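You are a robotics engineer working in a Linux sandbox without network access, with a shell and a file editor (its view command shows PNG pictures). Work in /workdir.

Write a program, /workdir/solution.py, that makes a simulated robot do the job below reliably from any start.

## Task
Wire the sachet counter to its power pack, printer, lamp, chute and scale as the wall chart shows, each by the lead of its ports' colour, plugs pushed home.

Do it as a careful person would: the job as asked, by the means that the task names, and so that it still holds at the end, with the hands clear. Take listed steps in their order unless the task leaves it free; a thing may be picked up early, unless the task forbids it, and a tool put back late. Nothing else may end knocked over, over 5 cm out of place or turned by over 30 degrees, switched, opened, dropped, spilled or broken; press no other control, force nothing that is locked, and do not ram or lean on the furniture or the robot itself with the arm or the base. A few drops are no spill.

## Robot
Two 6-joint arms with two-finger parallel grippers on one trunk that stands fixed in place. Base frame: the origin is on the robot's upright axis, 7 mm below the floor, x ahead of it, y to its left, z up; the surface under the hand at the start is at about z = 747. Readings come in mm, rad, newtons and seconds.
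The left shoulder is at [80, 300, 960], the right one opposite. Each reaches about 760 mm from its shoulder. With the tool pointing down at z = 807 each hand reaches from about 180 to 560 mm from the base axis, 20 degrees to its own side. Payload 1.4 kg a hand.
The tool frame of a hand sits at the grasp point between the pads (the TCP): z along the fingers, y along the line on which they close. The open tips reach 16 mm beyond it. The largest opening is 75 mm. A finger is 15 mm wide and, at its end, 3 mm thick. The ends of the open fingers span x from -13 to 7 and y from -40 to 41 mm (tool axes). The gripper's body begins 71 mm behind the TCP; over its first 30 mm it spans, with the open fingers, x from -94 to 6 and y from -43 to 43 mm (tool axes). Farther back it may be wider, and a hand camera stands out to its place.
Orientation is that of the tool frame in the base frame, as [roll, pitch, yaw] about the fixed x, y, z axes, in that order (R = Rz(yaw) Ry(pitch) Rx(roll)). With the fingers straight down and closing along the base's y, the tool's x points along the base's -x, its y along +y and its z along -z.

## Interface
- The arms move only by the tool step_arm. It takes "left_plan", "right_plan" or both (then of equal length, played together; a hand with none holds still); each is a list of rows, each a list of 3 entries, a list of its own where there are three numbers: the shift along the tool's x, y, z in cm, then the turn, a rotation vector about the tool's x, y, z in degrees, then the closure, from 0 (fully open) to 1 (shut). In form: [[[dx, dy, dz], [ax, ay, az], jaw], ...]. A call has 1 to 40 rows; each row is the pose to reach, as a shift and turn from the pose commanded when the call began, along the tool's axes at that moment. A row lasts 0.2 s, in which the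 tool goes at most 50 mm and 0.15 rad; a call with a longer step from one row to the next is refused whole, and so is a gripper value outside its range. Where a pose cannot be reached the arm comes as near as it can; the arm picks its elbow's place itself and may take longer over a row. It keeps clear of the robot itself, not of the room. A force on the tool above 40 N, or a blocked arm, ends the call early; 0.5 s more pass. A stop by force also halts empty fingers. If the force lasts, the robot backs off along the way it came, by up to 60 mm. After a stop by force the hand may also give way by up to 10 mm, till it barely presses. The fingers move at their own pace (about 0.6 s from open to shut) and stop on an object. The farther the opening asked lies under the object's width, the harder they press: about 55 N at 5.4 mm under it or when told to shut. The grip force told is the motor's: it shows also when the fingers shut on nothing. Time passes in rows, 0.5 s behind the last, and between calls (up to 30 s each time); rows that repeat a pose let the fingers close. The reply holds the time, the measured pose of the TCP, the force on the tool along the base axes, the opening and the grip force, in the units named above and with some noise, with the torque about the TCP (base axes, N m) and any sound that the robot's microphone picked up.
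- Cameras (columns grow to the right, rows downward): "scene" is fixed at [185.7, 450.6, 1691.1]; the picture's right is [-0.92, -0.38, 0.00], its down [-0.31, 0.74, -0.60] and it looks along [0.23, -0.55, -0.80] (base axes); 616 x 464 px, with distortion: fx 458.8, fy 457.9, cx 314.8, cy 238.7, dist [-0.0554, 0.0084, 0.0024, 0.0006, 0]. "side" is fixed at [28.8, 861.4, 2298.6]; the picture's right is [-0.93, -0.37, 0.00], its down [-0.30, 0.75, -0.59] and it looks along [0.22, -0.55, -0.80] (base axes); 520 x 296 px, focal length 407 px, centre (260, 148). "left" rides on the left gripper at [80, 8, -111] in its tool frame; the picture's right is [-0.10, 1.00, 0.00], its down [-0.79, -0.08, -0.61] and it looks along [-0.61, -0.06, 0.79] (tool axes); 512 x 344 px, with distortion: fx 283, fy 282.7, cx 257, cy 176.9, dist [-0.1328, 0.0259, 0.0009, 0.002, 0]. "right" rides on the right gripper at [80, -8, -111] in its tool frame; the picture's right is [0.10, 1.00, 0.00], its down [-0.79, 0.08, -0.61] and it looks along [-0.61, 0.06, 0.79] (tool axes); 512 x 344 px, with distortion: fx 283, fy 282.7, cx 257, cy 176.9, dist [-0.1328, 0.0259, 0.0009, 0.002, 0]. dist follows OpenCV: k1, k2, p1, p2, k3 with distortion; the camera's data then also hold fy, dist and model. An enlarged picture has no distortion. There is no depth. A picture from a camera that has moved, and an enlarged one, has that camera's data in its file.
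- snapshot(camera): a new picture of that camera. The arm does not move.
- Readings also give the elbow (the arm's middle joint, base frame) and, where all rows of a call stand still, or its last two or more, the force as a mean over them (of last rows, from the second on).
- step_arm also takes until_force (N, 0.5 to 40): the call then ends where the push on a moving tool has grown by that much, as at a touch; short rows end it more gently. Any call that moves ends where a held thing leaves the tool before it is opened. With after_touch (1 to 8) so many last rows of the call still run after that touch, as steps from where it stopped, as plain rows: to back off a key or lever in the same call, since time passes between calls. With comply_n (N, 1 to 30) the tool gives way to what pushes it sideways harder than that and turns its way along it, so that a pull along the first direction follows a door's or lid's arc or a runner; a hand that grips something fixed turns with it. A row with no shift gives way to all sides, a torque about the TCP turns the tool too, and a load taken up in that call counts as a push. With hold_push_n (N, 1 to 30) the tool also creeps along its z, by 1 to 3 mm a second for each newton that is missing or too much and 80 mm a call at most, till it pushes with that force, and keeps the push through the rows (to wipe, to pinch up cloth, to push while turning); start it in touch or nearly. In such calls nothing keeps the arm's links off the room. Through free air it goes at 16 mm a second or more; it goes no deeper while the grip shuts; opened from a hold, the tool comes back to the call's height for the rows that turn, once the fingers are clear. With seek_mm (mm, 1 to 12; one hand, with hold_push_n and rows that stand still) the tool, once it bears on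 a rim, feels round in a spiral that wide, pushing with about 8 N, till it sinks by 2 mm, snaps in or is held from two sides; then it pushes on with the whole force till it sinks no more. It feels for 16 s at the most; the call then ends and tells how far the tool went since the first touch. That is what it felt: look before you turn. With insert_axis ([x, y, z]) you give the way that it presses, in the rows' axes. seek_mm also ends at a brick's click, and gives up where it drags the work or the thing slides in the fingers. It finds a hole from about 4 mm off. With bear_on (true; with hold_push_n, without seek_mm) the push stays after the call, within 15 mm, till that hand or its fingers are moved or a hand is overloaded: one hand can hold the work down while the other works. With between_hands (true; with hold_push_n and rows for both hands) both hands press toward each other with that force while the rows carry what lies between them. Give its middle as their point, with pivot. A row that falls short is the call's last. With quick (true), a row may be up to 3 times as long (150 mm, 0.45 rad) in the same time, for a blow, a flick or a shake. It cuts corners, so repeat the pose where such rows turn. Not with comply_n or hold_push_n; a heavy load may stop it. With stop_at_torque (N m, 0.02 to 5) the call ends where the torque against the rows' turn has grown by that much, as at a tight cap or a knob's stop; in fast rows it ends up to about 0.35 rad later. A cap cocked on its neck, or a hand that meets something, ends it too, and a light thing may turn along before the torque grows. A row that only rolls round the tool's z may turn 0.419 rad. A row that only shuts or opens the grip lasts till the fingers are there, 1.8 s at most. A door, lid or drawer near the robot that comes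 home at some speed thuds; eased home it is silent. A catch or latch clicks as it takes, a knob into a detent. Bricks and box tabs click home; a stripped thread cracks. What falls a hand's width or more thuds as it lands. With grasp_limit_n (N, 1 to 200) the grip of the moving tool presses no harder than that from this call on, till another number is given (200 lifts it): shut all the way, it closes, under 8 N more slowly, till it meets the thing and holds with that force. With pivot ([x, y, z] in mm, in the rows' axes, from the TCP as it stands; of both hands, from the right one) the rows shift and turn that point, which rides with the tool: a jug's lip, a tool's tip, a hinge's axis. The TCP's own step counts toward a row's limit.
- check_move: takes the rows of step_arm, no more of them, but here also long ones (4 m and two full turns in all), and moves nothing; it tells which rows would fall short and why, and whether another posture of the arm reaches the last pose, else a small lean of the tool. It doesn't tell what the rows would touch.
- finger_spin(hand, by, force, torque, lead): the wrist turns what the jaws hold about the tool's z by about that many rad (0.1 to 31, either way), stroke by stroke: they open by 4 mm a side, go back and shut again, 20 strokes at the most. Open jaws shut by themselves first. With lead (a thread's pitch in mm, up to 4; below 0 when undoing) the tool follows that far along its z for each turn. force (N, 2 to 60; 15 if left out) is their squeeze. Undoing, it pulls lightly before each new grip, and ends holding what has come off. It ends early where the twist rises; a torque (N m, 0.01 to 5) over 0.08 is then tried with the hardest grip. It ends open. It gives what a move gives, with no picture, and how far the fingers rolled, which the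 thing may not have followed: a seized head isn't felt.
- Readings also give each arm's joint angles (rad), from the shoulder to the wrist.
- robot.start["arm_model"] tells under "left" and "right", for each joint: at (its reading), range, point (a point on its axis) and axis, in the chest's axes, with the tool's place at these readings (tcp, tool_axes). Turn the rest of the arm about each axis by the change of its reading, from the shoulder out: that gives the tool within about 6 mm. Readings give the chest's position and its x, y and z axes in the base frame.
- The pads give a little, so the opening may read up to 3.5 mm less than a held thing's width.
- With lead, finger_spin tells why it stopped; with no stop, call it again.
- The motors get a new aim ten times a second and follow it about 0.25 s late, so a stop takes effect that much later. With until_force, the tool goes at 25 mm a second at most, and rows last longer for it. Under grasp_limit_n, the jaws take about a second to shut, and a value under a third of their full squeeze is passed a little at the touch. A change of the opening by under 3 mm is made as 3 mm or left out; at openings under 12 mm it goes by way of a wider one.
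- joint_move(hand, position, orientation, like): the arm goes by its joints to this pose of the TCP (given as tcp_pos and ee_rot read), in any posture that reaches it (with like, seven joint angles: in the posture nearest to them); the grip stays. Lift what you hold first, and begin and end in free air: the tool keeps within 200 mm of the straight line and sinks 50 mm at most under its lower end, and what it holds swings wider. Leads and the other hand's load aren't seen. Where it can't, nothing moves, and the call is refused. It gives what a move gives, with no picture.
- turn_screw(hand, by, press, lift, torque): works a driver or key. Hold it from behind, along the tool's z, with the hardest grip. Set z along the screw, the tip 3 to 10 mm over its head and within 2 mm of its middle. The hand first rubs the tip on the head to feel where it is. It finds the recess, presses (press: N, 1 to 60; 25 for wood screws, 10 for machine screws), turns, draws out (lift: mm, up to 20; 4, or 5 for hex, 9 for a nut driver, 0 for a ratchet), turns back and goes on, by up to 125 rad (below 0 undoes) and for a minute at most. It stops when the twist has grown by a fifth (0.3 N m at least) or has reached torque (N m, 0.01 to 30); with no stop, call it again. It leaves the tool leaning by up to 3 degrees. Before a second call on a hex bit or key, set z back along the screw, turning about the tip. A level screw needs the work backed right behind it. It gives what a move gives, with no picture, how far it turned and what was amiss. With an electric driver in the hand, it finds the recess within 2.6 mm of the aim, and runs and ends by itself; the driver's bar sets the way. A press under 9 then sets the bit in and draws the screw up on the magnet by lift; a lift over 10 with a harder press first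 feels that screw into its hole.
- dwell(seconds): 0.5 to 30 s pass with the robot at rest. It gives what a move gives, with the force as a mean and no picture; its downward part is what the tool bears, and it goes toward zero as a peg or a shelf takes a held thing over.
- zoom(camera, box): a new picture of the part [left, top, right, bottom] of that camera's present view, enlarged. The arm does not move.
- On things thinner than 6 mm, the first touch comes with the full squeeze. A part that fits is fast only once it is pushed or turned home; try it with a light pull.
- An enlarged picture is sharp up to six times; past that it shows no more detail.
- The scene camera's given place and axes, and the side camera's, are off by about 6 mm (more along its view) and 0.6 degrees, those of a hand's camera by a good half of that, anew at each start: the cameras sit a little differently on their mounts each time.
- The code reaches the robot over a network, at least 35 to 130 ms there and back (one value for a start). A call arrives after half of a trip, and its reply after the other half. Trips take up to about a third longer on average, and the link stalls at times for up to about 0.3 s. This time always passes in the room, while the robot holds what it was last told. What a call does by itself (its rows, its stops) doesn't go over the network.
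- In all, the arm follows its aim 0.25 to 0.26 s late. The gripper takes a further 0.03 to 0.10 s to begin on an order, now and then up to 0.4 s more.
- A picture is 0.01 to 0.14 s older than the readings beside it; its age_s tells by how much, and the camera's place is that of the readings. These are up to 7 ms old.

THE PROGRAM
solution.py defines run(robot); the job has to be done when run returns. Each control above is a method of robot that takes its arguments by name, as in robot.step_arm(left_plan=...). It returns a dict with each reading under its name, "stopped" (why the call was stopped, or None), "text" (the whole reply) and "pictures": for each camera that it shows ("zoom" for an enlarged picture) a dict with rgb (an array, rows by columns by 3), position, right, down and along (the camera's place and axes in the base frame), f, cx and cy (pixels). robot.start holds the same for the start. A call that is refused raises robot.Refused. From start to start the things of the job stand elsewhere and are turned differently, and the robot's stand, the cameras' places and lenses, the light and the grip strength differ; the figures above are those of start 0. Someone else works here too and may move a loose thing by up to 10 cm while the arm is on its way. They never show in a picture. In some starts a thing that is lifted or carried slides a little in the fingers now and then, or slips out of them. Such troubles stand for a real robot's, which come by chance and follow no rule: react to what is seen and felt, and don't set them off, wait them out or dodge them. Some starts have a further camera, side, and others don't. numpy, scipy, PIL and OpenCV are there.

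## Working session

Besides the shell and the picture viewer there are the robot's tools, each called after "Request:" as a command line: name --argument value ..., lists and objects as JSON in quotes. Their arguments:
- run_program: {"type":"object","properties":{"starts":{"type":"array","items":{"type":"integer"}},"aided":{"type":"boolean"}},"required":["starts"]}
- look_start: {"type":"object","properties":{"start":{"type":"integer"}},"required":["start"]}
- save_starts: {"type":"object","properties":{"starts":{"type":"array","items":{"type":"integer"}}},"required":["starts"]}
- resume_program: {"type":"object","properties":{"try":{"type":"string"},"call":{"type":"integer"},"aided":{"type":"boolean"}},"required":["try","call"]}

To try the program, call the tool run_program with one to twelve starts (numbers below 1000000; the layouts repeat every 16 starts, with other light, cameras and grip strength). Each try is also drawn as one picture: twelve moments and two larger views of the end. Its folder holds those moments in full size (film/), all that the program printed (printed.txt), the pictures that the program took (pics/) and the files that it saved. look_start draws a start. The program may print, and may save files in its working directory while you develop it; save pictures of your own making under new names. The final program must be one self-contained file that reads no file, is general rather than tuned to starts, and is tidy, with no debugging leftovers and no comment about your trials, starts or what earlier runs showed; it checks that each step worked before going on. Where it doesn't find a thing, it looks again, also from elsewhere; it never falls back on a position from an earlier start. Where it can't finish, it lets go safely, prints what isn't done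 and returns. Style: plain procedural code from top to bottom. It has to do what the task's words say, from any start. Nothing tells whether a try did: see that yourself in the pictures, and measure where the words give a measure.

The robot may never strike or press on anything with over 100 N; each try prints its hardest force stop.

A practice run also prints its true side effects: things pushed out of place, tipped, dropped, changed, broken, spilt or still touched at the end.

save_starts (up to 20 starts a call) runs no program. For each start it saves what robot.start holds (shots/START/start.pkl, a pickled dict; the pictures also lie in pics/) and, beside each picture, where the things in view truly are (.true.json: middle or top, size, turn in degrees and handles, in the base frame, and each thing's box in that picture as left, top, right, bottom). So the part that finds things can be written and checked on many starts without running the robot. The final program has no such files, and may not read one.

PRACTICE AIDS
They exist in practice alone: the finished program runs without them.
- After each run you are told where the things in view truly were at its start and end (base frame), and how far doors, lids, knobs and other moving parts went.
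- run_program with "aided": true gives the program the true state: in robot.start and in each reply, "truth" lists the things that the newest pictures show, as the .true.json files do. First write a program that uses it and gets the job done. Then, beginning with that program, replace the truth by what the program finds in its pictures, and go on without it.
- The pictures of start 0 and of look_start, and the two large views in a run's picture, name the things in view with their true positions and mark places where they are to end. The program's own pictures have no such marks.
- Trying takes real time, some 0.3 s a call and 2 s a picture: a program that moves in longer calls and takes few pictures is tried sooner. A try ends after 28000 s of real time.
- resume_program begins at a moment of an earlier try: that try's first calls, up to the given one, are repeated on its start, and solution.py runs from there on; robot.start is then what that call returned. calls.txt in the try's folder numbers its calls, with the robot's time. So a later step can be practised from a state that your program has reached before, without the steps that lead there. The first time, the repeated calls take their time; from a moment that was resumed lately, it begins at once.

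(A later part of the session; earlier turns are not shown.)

View /workdir/v/scene0.png

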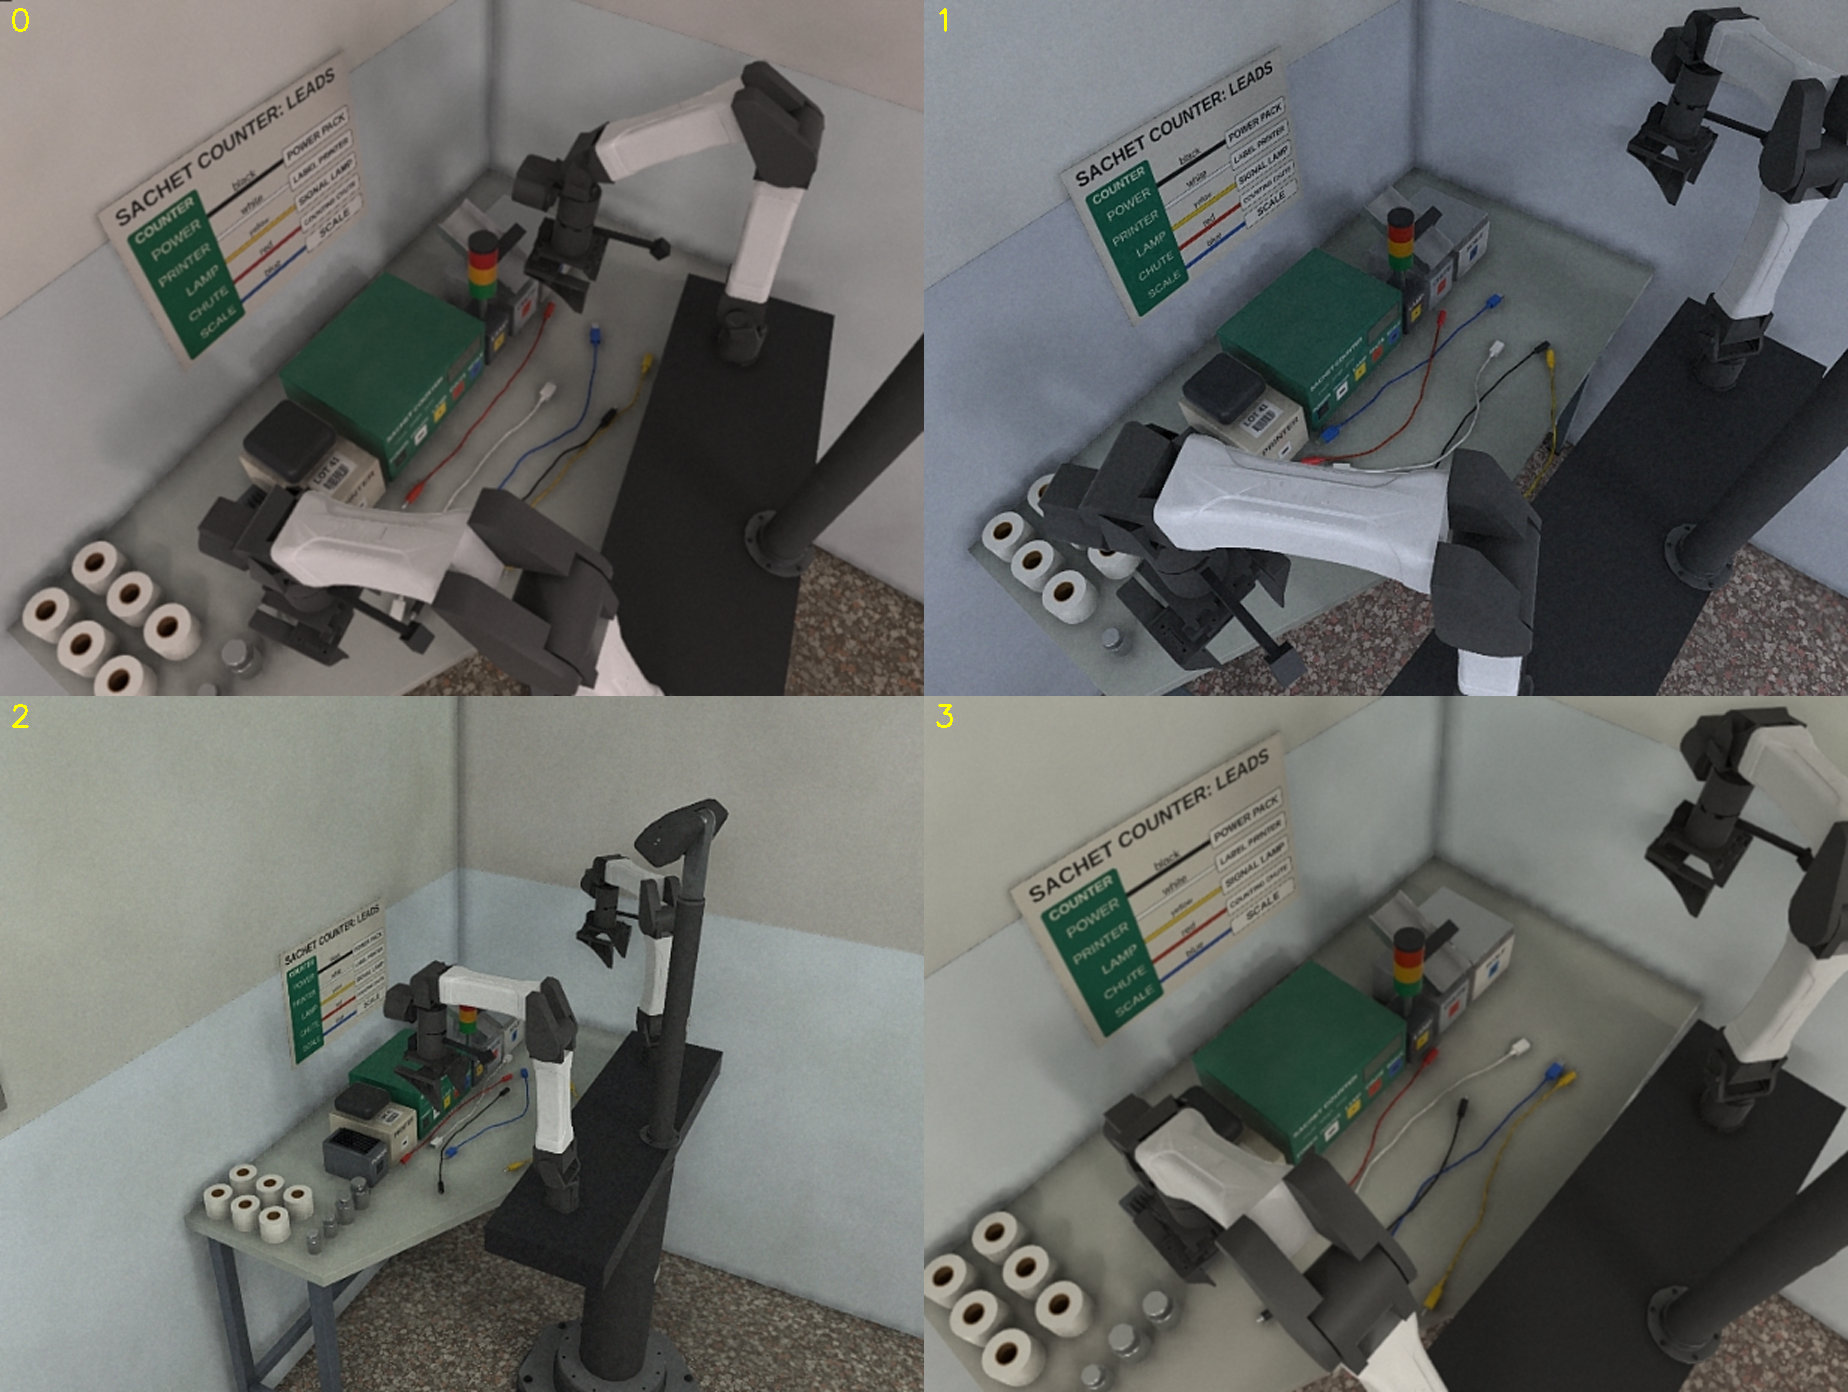

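View /workdir/v/scene1.png

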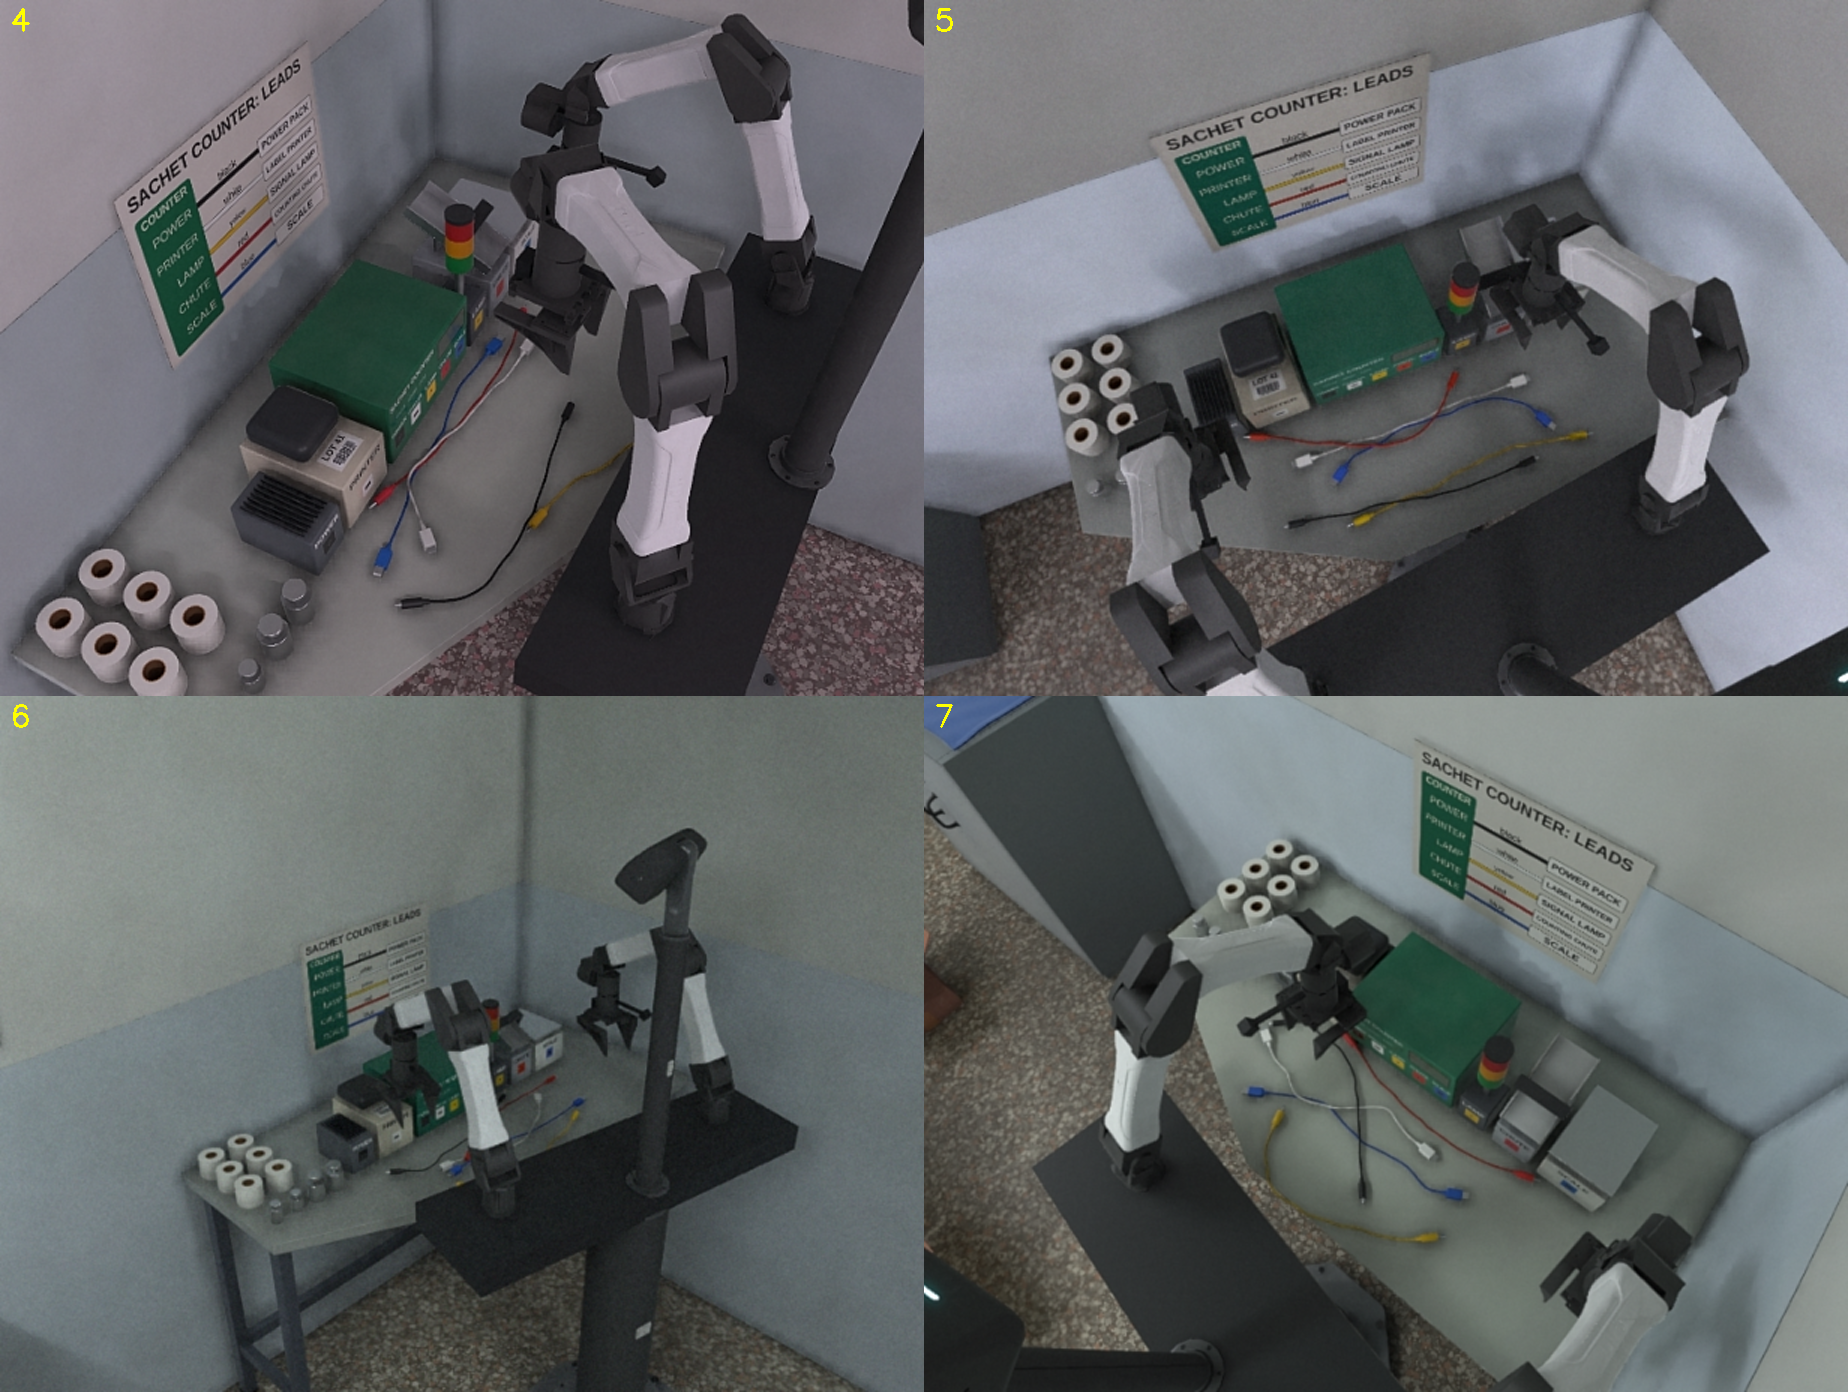

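View /workdir/v/scene2.png

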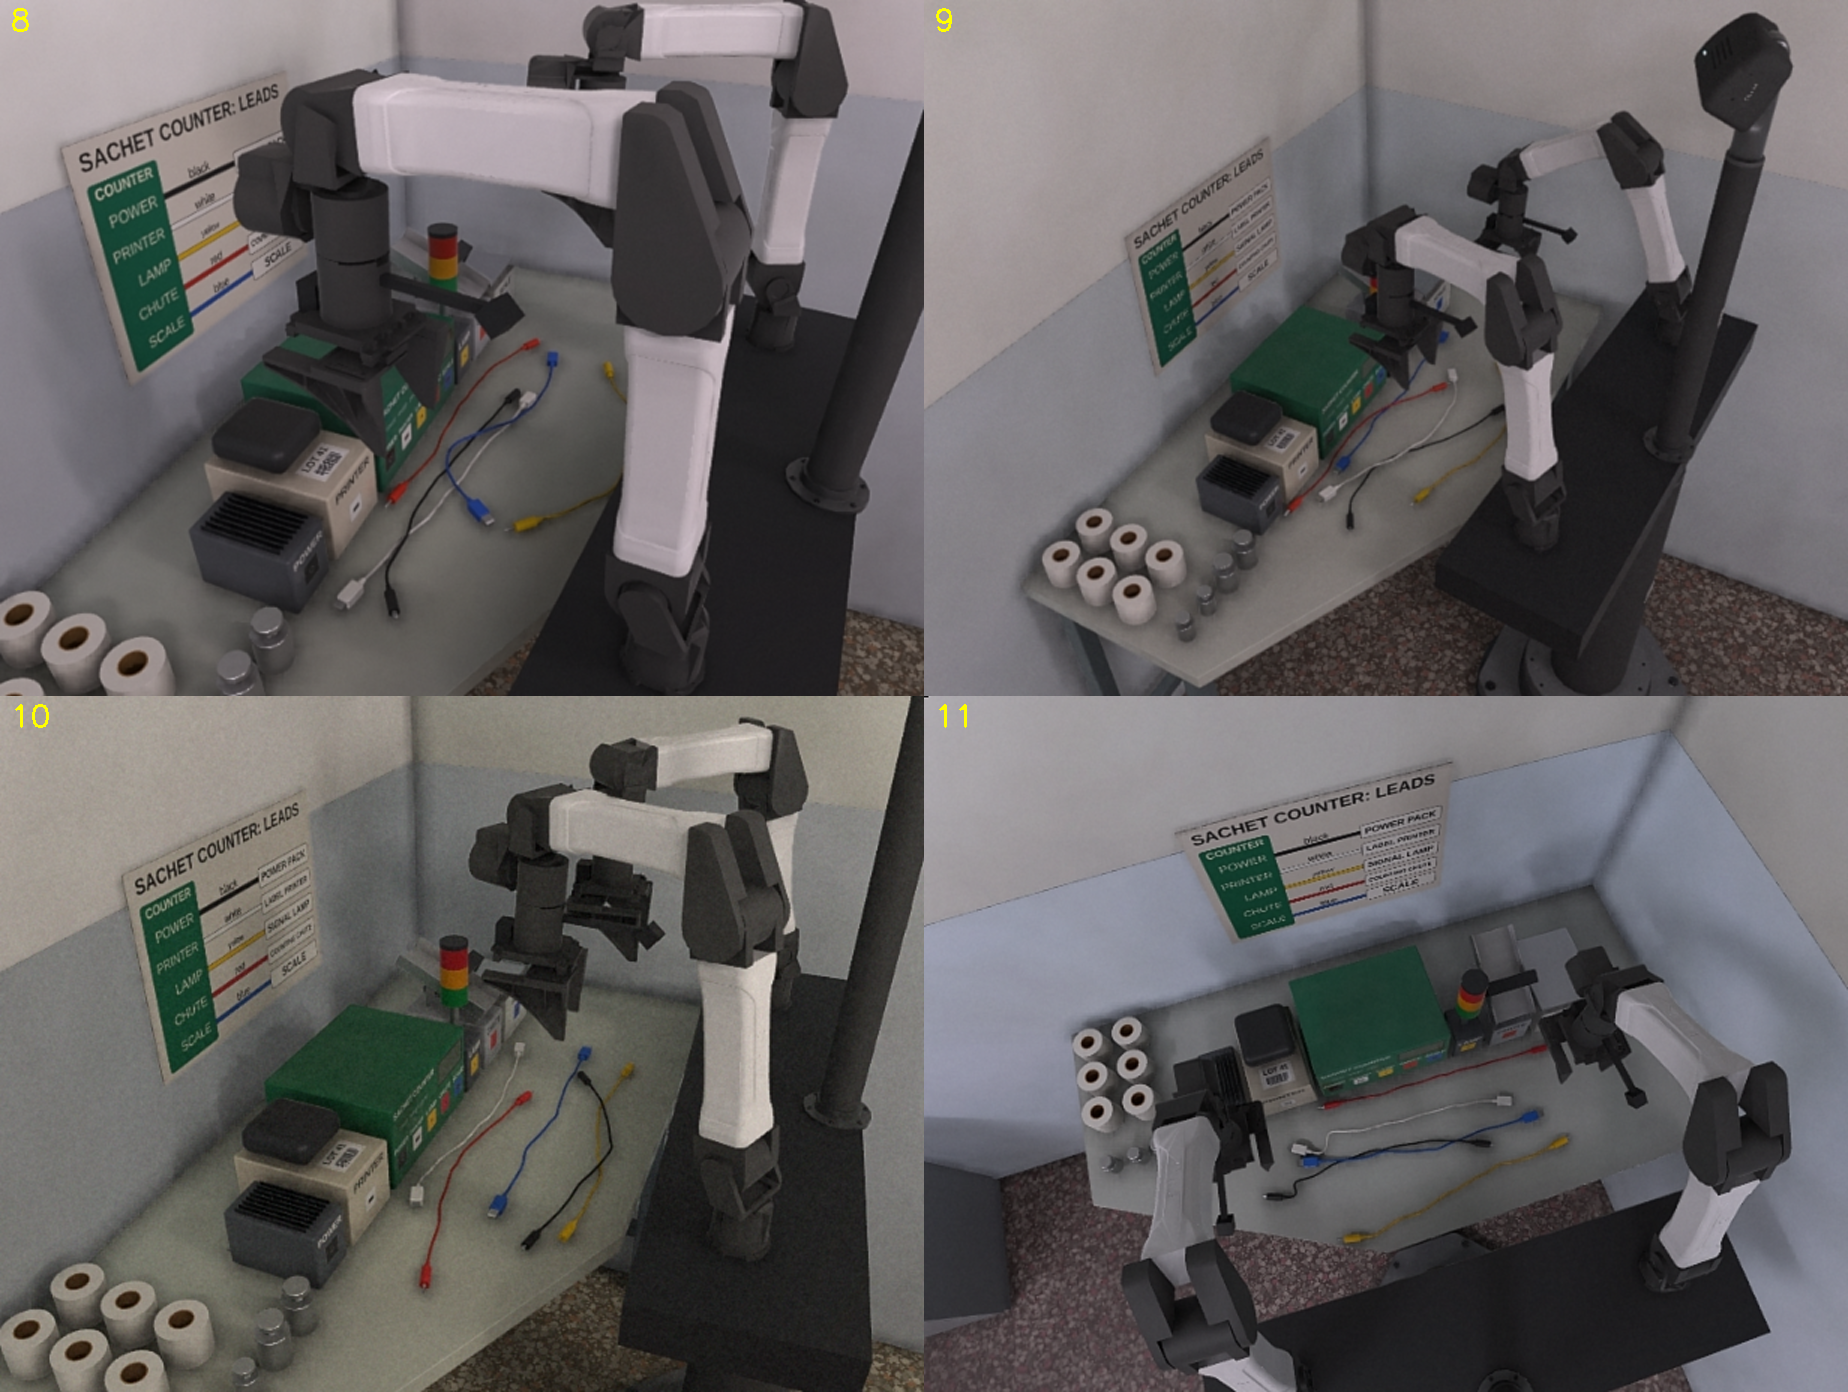

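View /workdir/v/scene3.png

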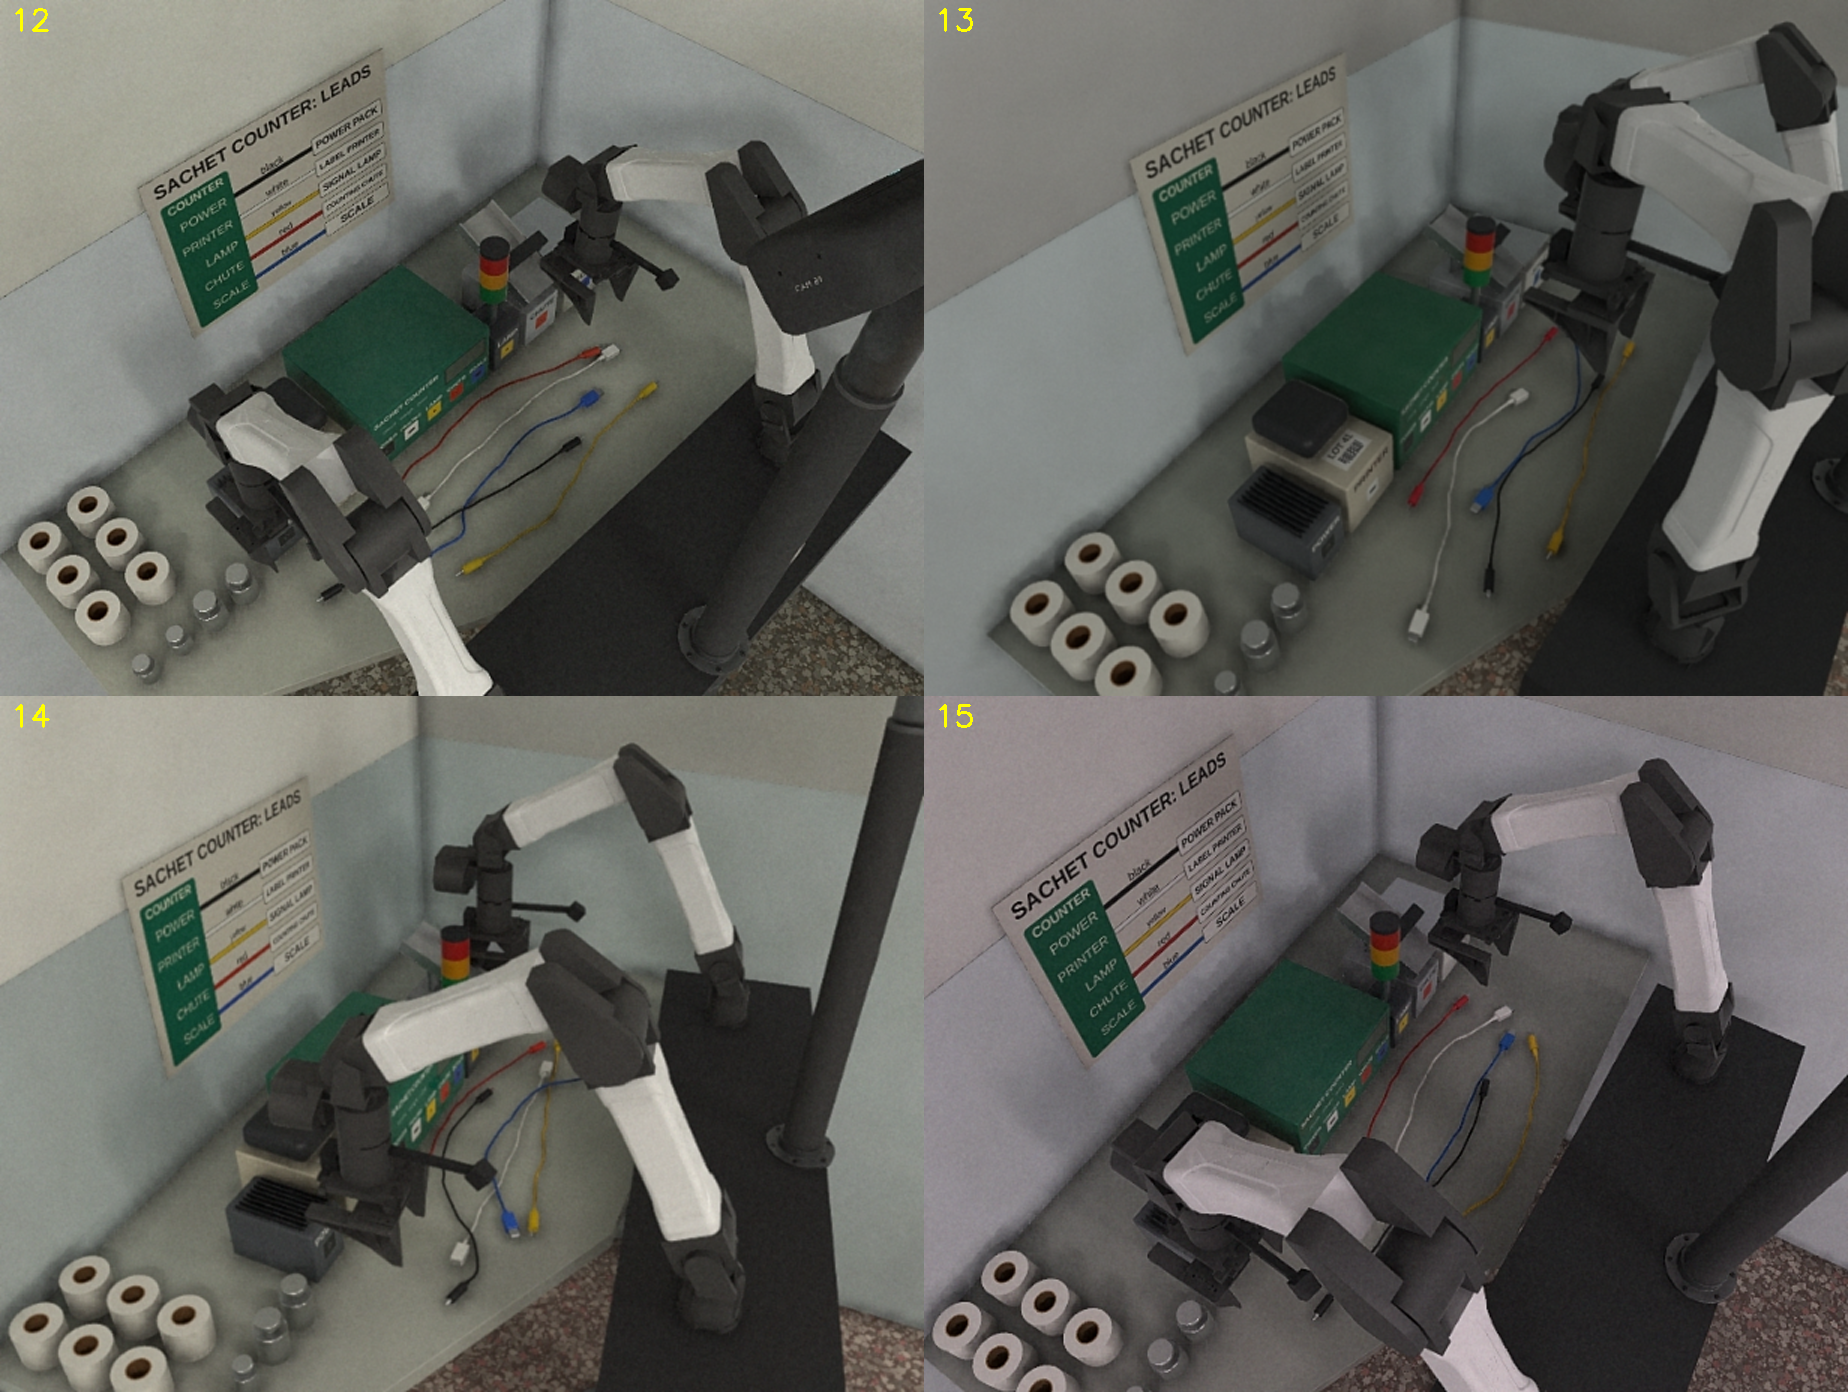

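```bash
cd /workdir && cat > tab.py <<'E'
import json,glob,numpy as np
for s in range(16):
    T={}
    for f in glob.glob(f'shots/{s}/pics/*.true.json'):
        for t in json.load(open(f))['things']:
            T[(t['name'],tuple(t.get('centre',t.get('top',[0]))))]=t
    print('--',s,sorted(set(k[0] for k in T if 'plug' not in k[0] and 'lead' not in k[0])))
    print('  '.join(f"{k[0][:3]}{[int(x) for x in k[1]]}y{int(t['yaw'])}t{t['tilt']}" for k,t in sorted(T.items()) if 'lead' not in k[0]))
    print({k[0][:3]:t['size'] for k,t in T.items() if 'plug' in k[0]})
E
python3 tab.py
```

```text
-- 0 ['large check weight']
bla[212, -173, 753]y161t90  bla[366, 216, 753]y-2t90  blu[281, -327, 753]y-162t90  blu[343, 85, 753]y-8t90  lar[531, 323, 779]y-12t0  lar[541, 376, 779]y-12t0  red[375, -354, 753]y-180t90  red[445, 74, 753]y-13t90  whi[320, -181, 753]y169t90  whi[389, 238, 753]y11t90  yel[181, -308, 753]y180t90
{'bla': [13.0, 13.0, 48.0], 'whi': [17.0, 13.0, 47.0], 'yel': [13.0, 13.0, 52.0], 'red': [13.0, 13.0, 52.0], 'blu': [17.0, 13.0, 51.0]}
-- 1 ['large check weight']
bla[335, -267, 738]y167t90  bla[353, 159, 738]y-21t90  blu[472, -308, 738]y175t90  blu[508, 125, 738]y-5t90  lar[502, 449, 764]y4t0  red[497, 183, 738]y-39t90  red[525, -208, 738]y-155t90  whi[399, -209, 738]y-175t90  whi[447, 159, 738]y-53t90  yel[265, 119, 738]y-61t90  yel[311, -257, 738]y-143t90
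{'bla': [13.0, 13.0, 48.0], 'whi': [17.0, 13.0, 47.0], 'yel': [13.0, 13.0, 52.0], 'red': [13.0, 13.0, 52.0], 'blu': [17.0, 13.0, 51.0]}
-- 2 ['large check weight']
bla[360, 251, 746]y32t90  bla[403, -163, 746]y171t90  blu[397, -270, 746]y-147t90  blu[402, 131, 746]y-6t90  lar[490, 376, 771]y-1t0  red[426, -229, 746]y162t90  red[483, 201, 746]y-1t90  whi[450, 110, 746]y-4t90  whi[468, -317, 746]y178t90  yel[252, 112, 746]y-27t90  yel[266, -274, 746]y-144t90
{'bla': [13.0, 13.0, 48.0], 'whi': [17.0, 13.0, 47.0], 'yel': [13.0, 13.0, 52.0], 'red': [13.0, 13.0, 52.0], 'blu': [17.0, 13.0, 51.0]}
-- 3 ['large check weight']
bla[360, 302, 746]y-11t90  bla[370, -116, 746]y-155t90  blu[299, 156, 746]y18t90  blu[301, -274, 746]y179t90  lar[460, 400, 771]y2t0  red[424, 264, 746]y-9t90  red[472, -161, 746]y-173t90  whi[372, -276, 746]y169t90  whi[380, 145, 746]y21t90  yel[211, 146, 746]y10t90  yel[276, -278, 746]y171t90
{'bla': [13.0, 13.0, 48.0], 'whi': [17.0, 13.0, 47.0], 'yel': [13.0, 13.0, 52.0], 'red': [13.0, 13.0, 52.0], 'blu': [17.0, 13.0, 51.0]}
-- 4 []
bla[296, -15, 743]y-174t90  bla[337, 383, 743]y-54t90  blu[405, 347, 743]y13t90  blu[462, -81, 743]y174t90  red[455, -169, 743]y-168t90  red[462, 262, 743]y-13t88  whi[369, 289, 743]y48t90  whi[413, -107, 743]y-180t90  yel[221, -216, 743]y-129t90  yel[250, 186, 743]y-8t90
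{'bla': [13.0, 13.0, 48.0], 'whi': [17.0, 13.0, 47.0], 'yel': [13.0, 13.0, 52.0], 'red': [13.0, 13.0, 52.0], 'blu': [17.0, 13.0, 51.0]}
-- 5 ['large check weight']
bla[231, -196, 748]y176t90  bla[326, 224, 748]y-14t90  blu[285, -267, 748]y107t90  blu[369, 118, 748]y29t90  lar[528, 357, 774]y-6t0  red[435, -155, 749]y-141t88  red[504, 226, 748]y-28t90  whi[372, -263, 748]y173t90  whi[421, 165, 748]y-7t90  yel[228, -309, 748]y162t90  yel[279, 121, 748]y-3t90
{'bla': [13.0, 13.0, 48.0], 'whi': [17.0, 13.0, 47.0], 'yel': [13.0, 13.0, 52.0], 'red': [13.0, 13.0, 52.0], 'blu': [17.0, 13.0, 51.0]}
-- 6 ['large check weight']
bla[407, 349, 749]y-25t90  bla[536, -37, 749]y-146t90  blu[333, 232, 749]y19t90  blu[411, -193, 749]y-168t90  lar[438, 487, 775]y13t0  red[361, 181, 752]y44t88  red[543, -203, 749]y-167t90  whi[362, 240, 749]y6t90  whi[485, -115, 749]y-121t90  yel[280, 248, 749]y-41t90  yel[368, -147, 749]y-145t90
{'bla': [13.0, 13.0, 48.0], 'whi': [17.0, 13.0, 47.0], 'yel': [13.0, 13.0, 52.0], 'red': [13.0, 13.0, 52.0], 'blu': [17.0, 13.0, 51.0]}
-- 7 ['large check weight']
bla[317, 62, 755]y142t90  bla[415, 429, 755]y53t90  blu[289, 341, 755]y43t90  blu[433, -53, 755]y-142t90  lar[457, 573, 780]y9t0  red[494, 308, 755]y-4t90  red[548, -115, 755]y-153t90  whi[376, 422, 755]y-21t90  whi[450, 38, 755]y-174t90  yel[291, 270, 755]y-64t90  yel[350, -77, 755]y-126t90
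{'bla': [13.0, 13.0, 48.0], 'whi': [17.0, 13.0, 47.0], 'yel': [13.0, 13.0, 52.0], 'red': [13.0, 13.0, 52.0], 'blu': [17.0, 13.0, 51.0]}
-- 8 ['large check weight']
bla[350, 282, 745]y43t90  bla[396, -135, 745]y174t90  blu[328, 112, 746]y61t88  blu[382, -265, 745]y-162t90  lar[420, 395, 771]y7t0  red[432, -293, 745]y158t90  red[438, 136, 745]y0t90  whi[371, -136, 745]y177t90  whi[396, 294, 745]y-3t90  yel[269, 107, 745]y-38t90  yel[289, -280, 745]y-152t90
{'bla': [13.0, 13.0, 48.0], 'whi': [17.0, 13.0, 47.0], 'yel': [13.0, 13.0, 52.0], 'red': [13.0, 13.0, 52.0], 'blu': [17.0, 13.0, 51.0]}
-- 9 ['large check weight']
bla[297, -33, 742]y162t90  bla[377, 362, 742]y36t90  blu[468, 258, 742]y6t90  blu[510, -175, 742]y-174t90  lar[476, 524, 768]y6t0  red[429, -29, 742]y152t90  red[482, 388, 742]y1t90  whi[427, -74, 742]y-138t90  whi[448, 331, 742]y-12t90  yel[305, 247, 742]y-8t90  yel[357, -152, 742]y-134t90
{'bla': [13.0, 13.0, 48.0], 'whi': [17.0, 13.0, 47.0], 'yel': [13.0, 13.0, 52.0], 'red': [13.0, 13.0, 52.0], 'blu': [17.0, 13.0, 51.0]}
-- 10 []
bla[308, 248, 737]y-15t90  bla[330, -157, 738]y-142t89  blu[348, -237, 737]y177t90  blu[368, 197, 737]y-3t90  red[408, -70, 737]y161t90  red[413, 355, 737]y16t90  whi[459, -211, 737]y-171t90  whi[481, 214, 737]y18t90  yel[267, -210, 737]y170t90  yel[268, 220, 737]y-12t90
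{'bla': [13.0, 13.0, 48.0], 'whi': [17.0, 13.0, 47.0], 'yel': [13.0, 13.0, 52.0], 'red': [13.0, 13.0, 52.0], 'blu': [17.0, 13.0, 51.0]}
-- 11 ['large check weight']
bla[351, -115, 750]y157t87  bla[364, 287, 749]y-18t90  blu[374, -224, 749]y-180t90  blu[408, 208, 750]y-12t88  lar[511, 410, 775]y2t0  red[501, -291, 749]y178t90  red[506, 145, 749]y-1t90  whi[419, -183, 749]y162t90  whi[438, 221, 750]y-29t88  yel[254, 169, 749]y-11t90  yel[312, -260, 749]y-170t90
{'bla': [13.0, 13.0, 48.0], 'whi': [17.0, 13.0, 47.0], 'yel': [13.0, 13.0, 52.0], 'red': [13.0, 13.0, 52.0], 'blu': [17.0, 13.0, 51.0]}
-- 12 ['large check weight']
bla[308, -143, 752]y171t90  bla[375, 283, 752]y-9t90  blu[306, 181, 752]y22t90  blu[347, -230, 752]y174t90  lar[461, 370, 777]y3t0  red[409, -304, 752]y161t90  red[431, 116, 752]y27t90  whi[387, -325, 752]y171t90  whi[390, 103, 752]y8t90  yel[269, 115, 752]y-12t90  yel[293, -314, 752]y178t90
{'bla': [13.0, 13.0, 48.0], 'whi': [17.0, 13.0, 47.0], 'yel': [13.0, 13.0, 52.0], 'red': [13.0, 13.0, 52.0], 'blu': [17.0, 13.0, 51.0]}
-- 13 []
bla[268, 310, 743]y28t90  bla[315, -105, 743]y-177t90  blu[341, 211, 743]y2t90  blu[413, -196, 743]y-137t90  red[418, 266, 743]y14t90  red[434, -168, 743]y-179t90  whi[305, 409, 743]y17t90  whi[402, 6, 743]y164t90  yel[227, 214, 743]y8t90  yel[306, -214, 743]y-171t90
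{'bla': [13.0, 13.0, 48.0], 'whi': [17.0, 13.0, 47.0], 'yel': [13.0, 13.0, 52.0], 'red': [13.0, 13.0, 52.0], 'blu': [17.0, 13.0, 51.0]}
-- 14 ['large check weight']
bla[353, 261, 751]y-23t90  bla[416, -135, 751]y157t90  blu[315, 129, 752]y29t88  lar[530, 343, 776]y-9t0  lar[538, 397, 776]y-9t0  red[359, -293, 751]y145t90  red[479, 118, 751]y-10t90  whi[334, -232, 751]y177t90  whi[366, 198, 751]y-5t90  yel[284, 119, 751]y9t90  yel[328, -315, 751]y-174t90
{'bla': [13.0, 13.0, 48.0], 'whi': [17.0, 13.0, 47.0], 'yel': [13.0, 13.0, 52.0], 'red': [13.0, 13.0, 52.0], 'blu': [17.0, 13.0, 51.0]}
-- 15 ['large check weight', 'small check weight']
bla[328, -162, 752]y-163t90  bla[342, 263, 752]y-2t90  blu[342, -270, 752]y-179t90  lar[461, 428, 777]y3t0  lar[464, 374, 777]y3t0  red[430, 127, 752]y6t90  red[452, -305, 752]y171t90  sma[458, 482, 769]y3t0  whi[366, 94, 752]y11t90  whi[377, -320, 752]y157t90  yel[303, -290, 752]y-142t90
{'bla': [13.0, 13.0, 48.0], 'whi': [17.0, 13.0, 47.0], 'yel': [13.0, 13.0, 52.0], 'red': [13.0, 13.0, 52.0], 'blu': [17.0, 13.0, 51.0]}
```

```bash
cd /workdir && cat > solution.py <<'E'
import numpy as np, time, cv2, pickle, os
from scipy.spatial.transform import Rotation as Rot

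def tool(heading, pitch):
    return Rot.from_euler('z', heading, degrees=True).as_matrix() @ Rot.from_euler('y', -pitch, degrees=True).as_matrix() @ np.diag([-1.,1,-1])

def run(robot):
    print(os.getcwd())
    print([k for k in robot.start])
    print(robot.start.get('truth'))
    def T(name, **k):
        t=time.time(); r=getattr(robot,name)(**k); t1=time.time()
        pics=r.get('pictures',{})
        print('##',name, round(t1-t,2), type(pics), list(pics), r.get('t'), r.get('stopped'))
        return r
    r=T('joint_move', hand='right', position=[380,-100,830], orientation=list(Rot.from_matrix(tool(-10,35)).as_euler('xyz')))
    print(r['text'])
    r=T('joint_move', hand='left', position=[400,150,830], orientation=list(Rot.from_matrix(tool(-10,35)).as_euler('xyz')))
    print(r['text'])
    r=T('step_arm', left_plan=[[[0,0,0],[0,0,0],0.7]]*3)
    print(r['text'])
    print(r.get('truth'))
    r=T('snapshot', camera='left'); print(r['text'])
    r=T('snapshot', camera='right')
    r=T('snapshot', camera='scene')
    r=T('zoom', camera='right', box=[128,60,384,232]); print(r['text'])
    print({k:(v if k!='rgb' else v.shape) for k,v in r['pictures']['zoom'].items()})
    r=T('zoom', camera='left', box=[128,60,384,232])
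    r=T('zoom', camera='left', box=[0,0,512,344])
    print({k:(v if k!='rgb' else v.shape) for k,v in r['pictures']['zoom'].items()})
    r=T('zoom', camera='left', box=[200,100,300,200])
    print({k:(v if k!='rgb' else v.shape) for k,v in r['pictures']['zoom'].items()})
    r=T('zoom', camera='scene', box=[200,150,450,400])
    print({k:(v if k!='rgb' else v.shape) for k,v in r['pictures']['zoom'].items()})
    r=T('check_move', left_plan=[[[0,0,-5],[0,0,0],0.7]]); print(r['text'])
    r=T('dwell', seconds=1); print(r['text'])
E
```

```text
(no output)
```

Request:
run_program --starts '[0]' --aided true

```text
start 0: the program ran to its end; ended at 6 s after 13 calls; force stops 0; side effects: none; picture: runs/003_start0/film.png
truly, at the start (base frame, mm): black lead middle [291.0, 24.0, 750.0]; black plug middle [366.0, 216.0, 753.0], turned -2.0 degrees; black plug middle [212.0, -173.0, 753.0], turned 161.0 degrees; white lead middle [375.0, 27.0, 749.0]; white plug middle [389.0, 238.0, 753.0], turned 11.0 degrees; white plug middle [320.0, -181.0, 753.0], turned 169.0 degrees; yellow lead middle [230.0, -98.0, 750.0]; yellow plug middle [181.0, -308.0, 753.0], turned 180.0 degrees; red lead middle [397.0, -138.0, 749.0]; red plug middle [445.0, 74.0, 753.0], turned -13.0 degrees; red plug middle [375.0, -354.0, 753.0], turned -180.0 degrees; blue lead middle [286.0, -120.0, 749.0]; blue plug middle [343.0, 85.0, 753.0], turned -8.0 degrees; blue plug middle [281.0, -327.0, 753.0], turned -162.0 degrees; large check weight middle [531.0, 323.0, 779.0], turned -12.0 degrees; large check weight middle [541.0, 376.0, 779.0], turned -12.0 degrees
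truly, at the end (base frame, mm): black lead middle [291.0, 24.0, 750.0]; black plug middle [366.0, 216.0, 753.0], turned -2.0 degrees; black plug middle [212.0, -173.0, 753.0], turned 161.0 degrees; white lead middle [375.0, 27.0, 749.0]; white plug middle [389.0, 238.0, 753.0], turned 11.0 degrees; white plug middle [320.0, -181.0, 753.0], turned 169.0 degrees; yellow lead middle [230.0, -98.0, 750.0]; yellow plug middle [274.0, 112.0, 753.0], turned 3.0 degrees; yellow plug middle [181.0, -308.0, 753.0], turned 180.0 degrees; red lead middle [397.0, -138.0, 749.0]; red plug middle [445.0, 74.0, 753.0], turned -13.0 degrees; blue lead middle [286.0, -120.0, 749.0]; blue plug middle [343.0, 85.0, 753.0], turned -8.0 degrees; blue plug middle [281.0, -327.0, 753.0], turned -162.0 degrees; large check weight middle [531.0, 323.0, 779.0], turned -12.0 degrees; large check weight middle [541.0, 376.0, 779.0], turned -12.0 degrees
tilt': 0, 'foot_top_z': [747.0, 811.0]}, {'name': 'large check weight', 'centre': [541.0, 376.0, 779.0], 'size': [39.0, 39.0, 64.0], 'yaw': -12.0, 'tilt': 0, 'foot_top_z': [747.0, 811.0]}]
## snapshot 0.55 <class 'dict'> ['left'] None None
taken
## snapshot 0.45 <class 'dict'> ['right'] None None
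## snapshot 0.53 <class 'dict'> ['scene'] None None
## zoom 0.35 <class 'dict'> ['zoom'] None None
1.90 times; it has an f, cx and cy of its own
{'position': array([251.4, -85.4, 881.4]), 'right': array([ 0.0857,  0.9952, -0.0471]), 'down': array([0.3016, 0.0192, 0.9532]), 'along': array([ 0.9495, -0.096 , -0.2985]), 'f': 536.6, 'cx': 259.0, 'cy': 236.0, 'age_s': 0.035, 'rgb': (346, 512, 3)}
## zoom 0.39 <class 'dict'> ['zoom'] None None
## zoom 0.4 <class 'dict'> ['zoom'] None None
{'position': array([276.3, 181.2, 873. ]), 'right': array([0.2612, 0.9637, 0.0555]), 'down': array([ 0.2849, -0.1319,  0.9495]), 'along': array([ 0.9223, -0.2322, -0.3091]), 'f': 240.1, 'cx': 259.7, 'cy': 178.8, 'age_s': 0.044, 'rgb': (346, 512, 3)}
## zoom 0.38 <class 'dict'> ['zoom'] None None
{'position': array([276.3, 181.2, 873. ]), 'right': array([0.2612, 0.9637, 0.0555]), 'down': array([ 0.2849, -0.1319,  0.9495]), 'along': array([ 0.9223, -0.2322, -0.3091]), 'f': 963.0, 'cx': 280.7, 'cy': 266.3, 'age_s': 0.047, 'rgb': (346, 512, 3)}
## zoom 0.43 <class 'dict'> ['zoom'] None None
{'position': array([ 185.7,  450.6, 1691.1]), 'right': array([-0.924 , -0.3824,  0.    ]), 'down': array([-0.3065,  0.7406, -0.598 ]), 'along': array([ 0.2286, -0.5525, -0.8015]), 'f': 839.0, 'cx': 289.1, 'cy': 163.9, 'age_s': 0.039, 'rgb': (462, 616, 3)}
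## check_move 0.09 <class 'dict'> [] None None
every row is in reach
## dwell 0.82 <class 'dict'> [] 6.1 None
t: 6.1
left_tcp_pos: [401.3, 149.8, 827.1]
left_ee_rot: [3.142, 0.6, 2.956]
left_wrist_force: [1.2, -0.8, -0.9]
left_mean force: [1.78, -0.3, -0.52]
left_torque: [0.01, 0.01, -0.05]
left_width: 23.0
left_gripper_force: 0.1
left_joint angles: [0.457, 0.25, 0.0, 2.272, 0.037, 1.724, 0.227]
left_elbow: [136.2, 261.9, 1215.9]
right_tcp_pos: [380.6, -97.7, 834.9]
right_ee_rot: [3.131, 0.611, 2.969]
right_wrist_force: [-0.2, -0.6, 0.8]
right_mean force: [-0.23, -0.15, 0.84]
right_torque: [-0.01, 0.04, 0.07]
right_width: 75.0
right_gripper_force: 0.0
right_joint angles: [0.679, 0.309, 0.0, 2.129, 0.262, 2.009, 0.747]
right_elbow: [138.0, -237.1, 1210.8]
chest position: [0.1, -0.1, 960.0]
chest axes: [[1.0, 0.0, 0.0], [0.0, 1.0, 0.0], [0.0, 0.0, 1.0]]
```

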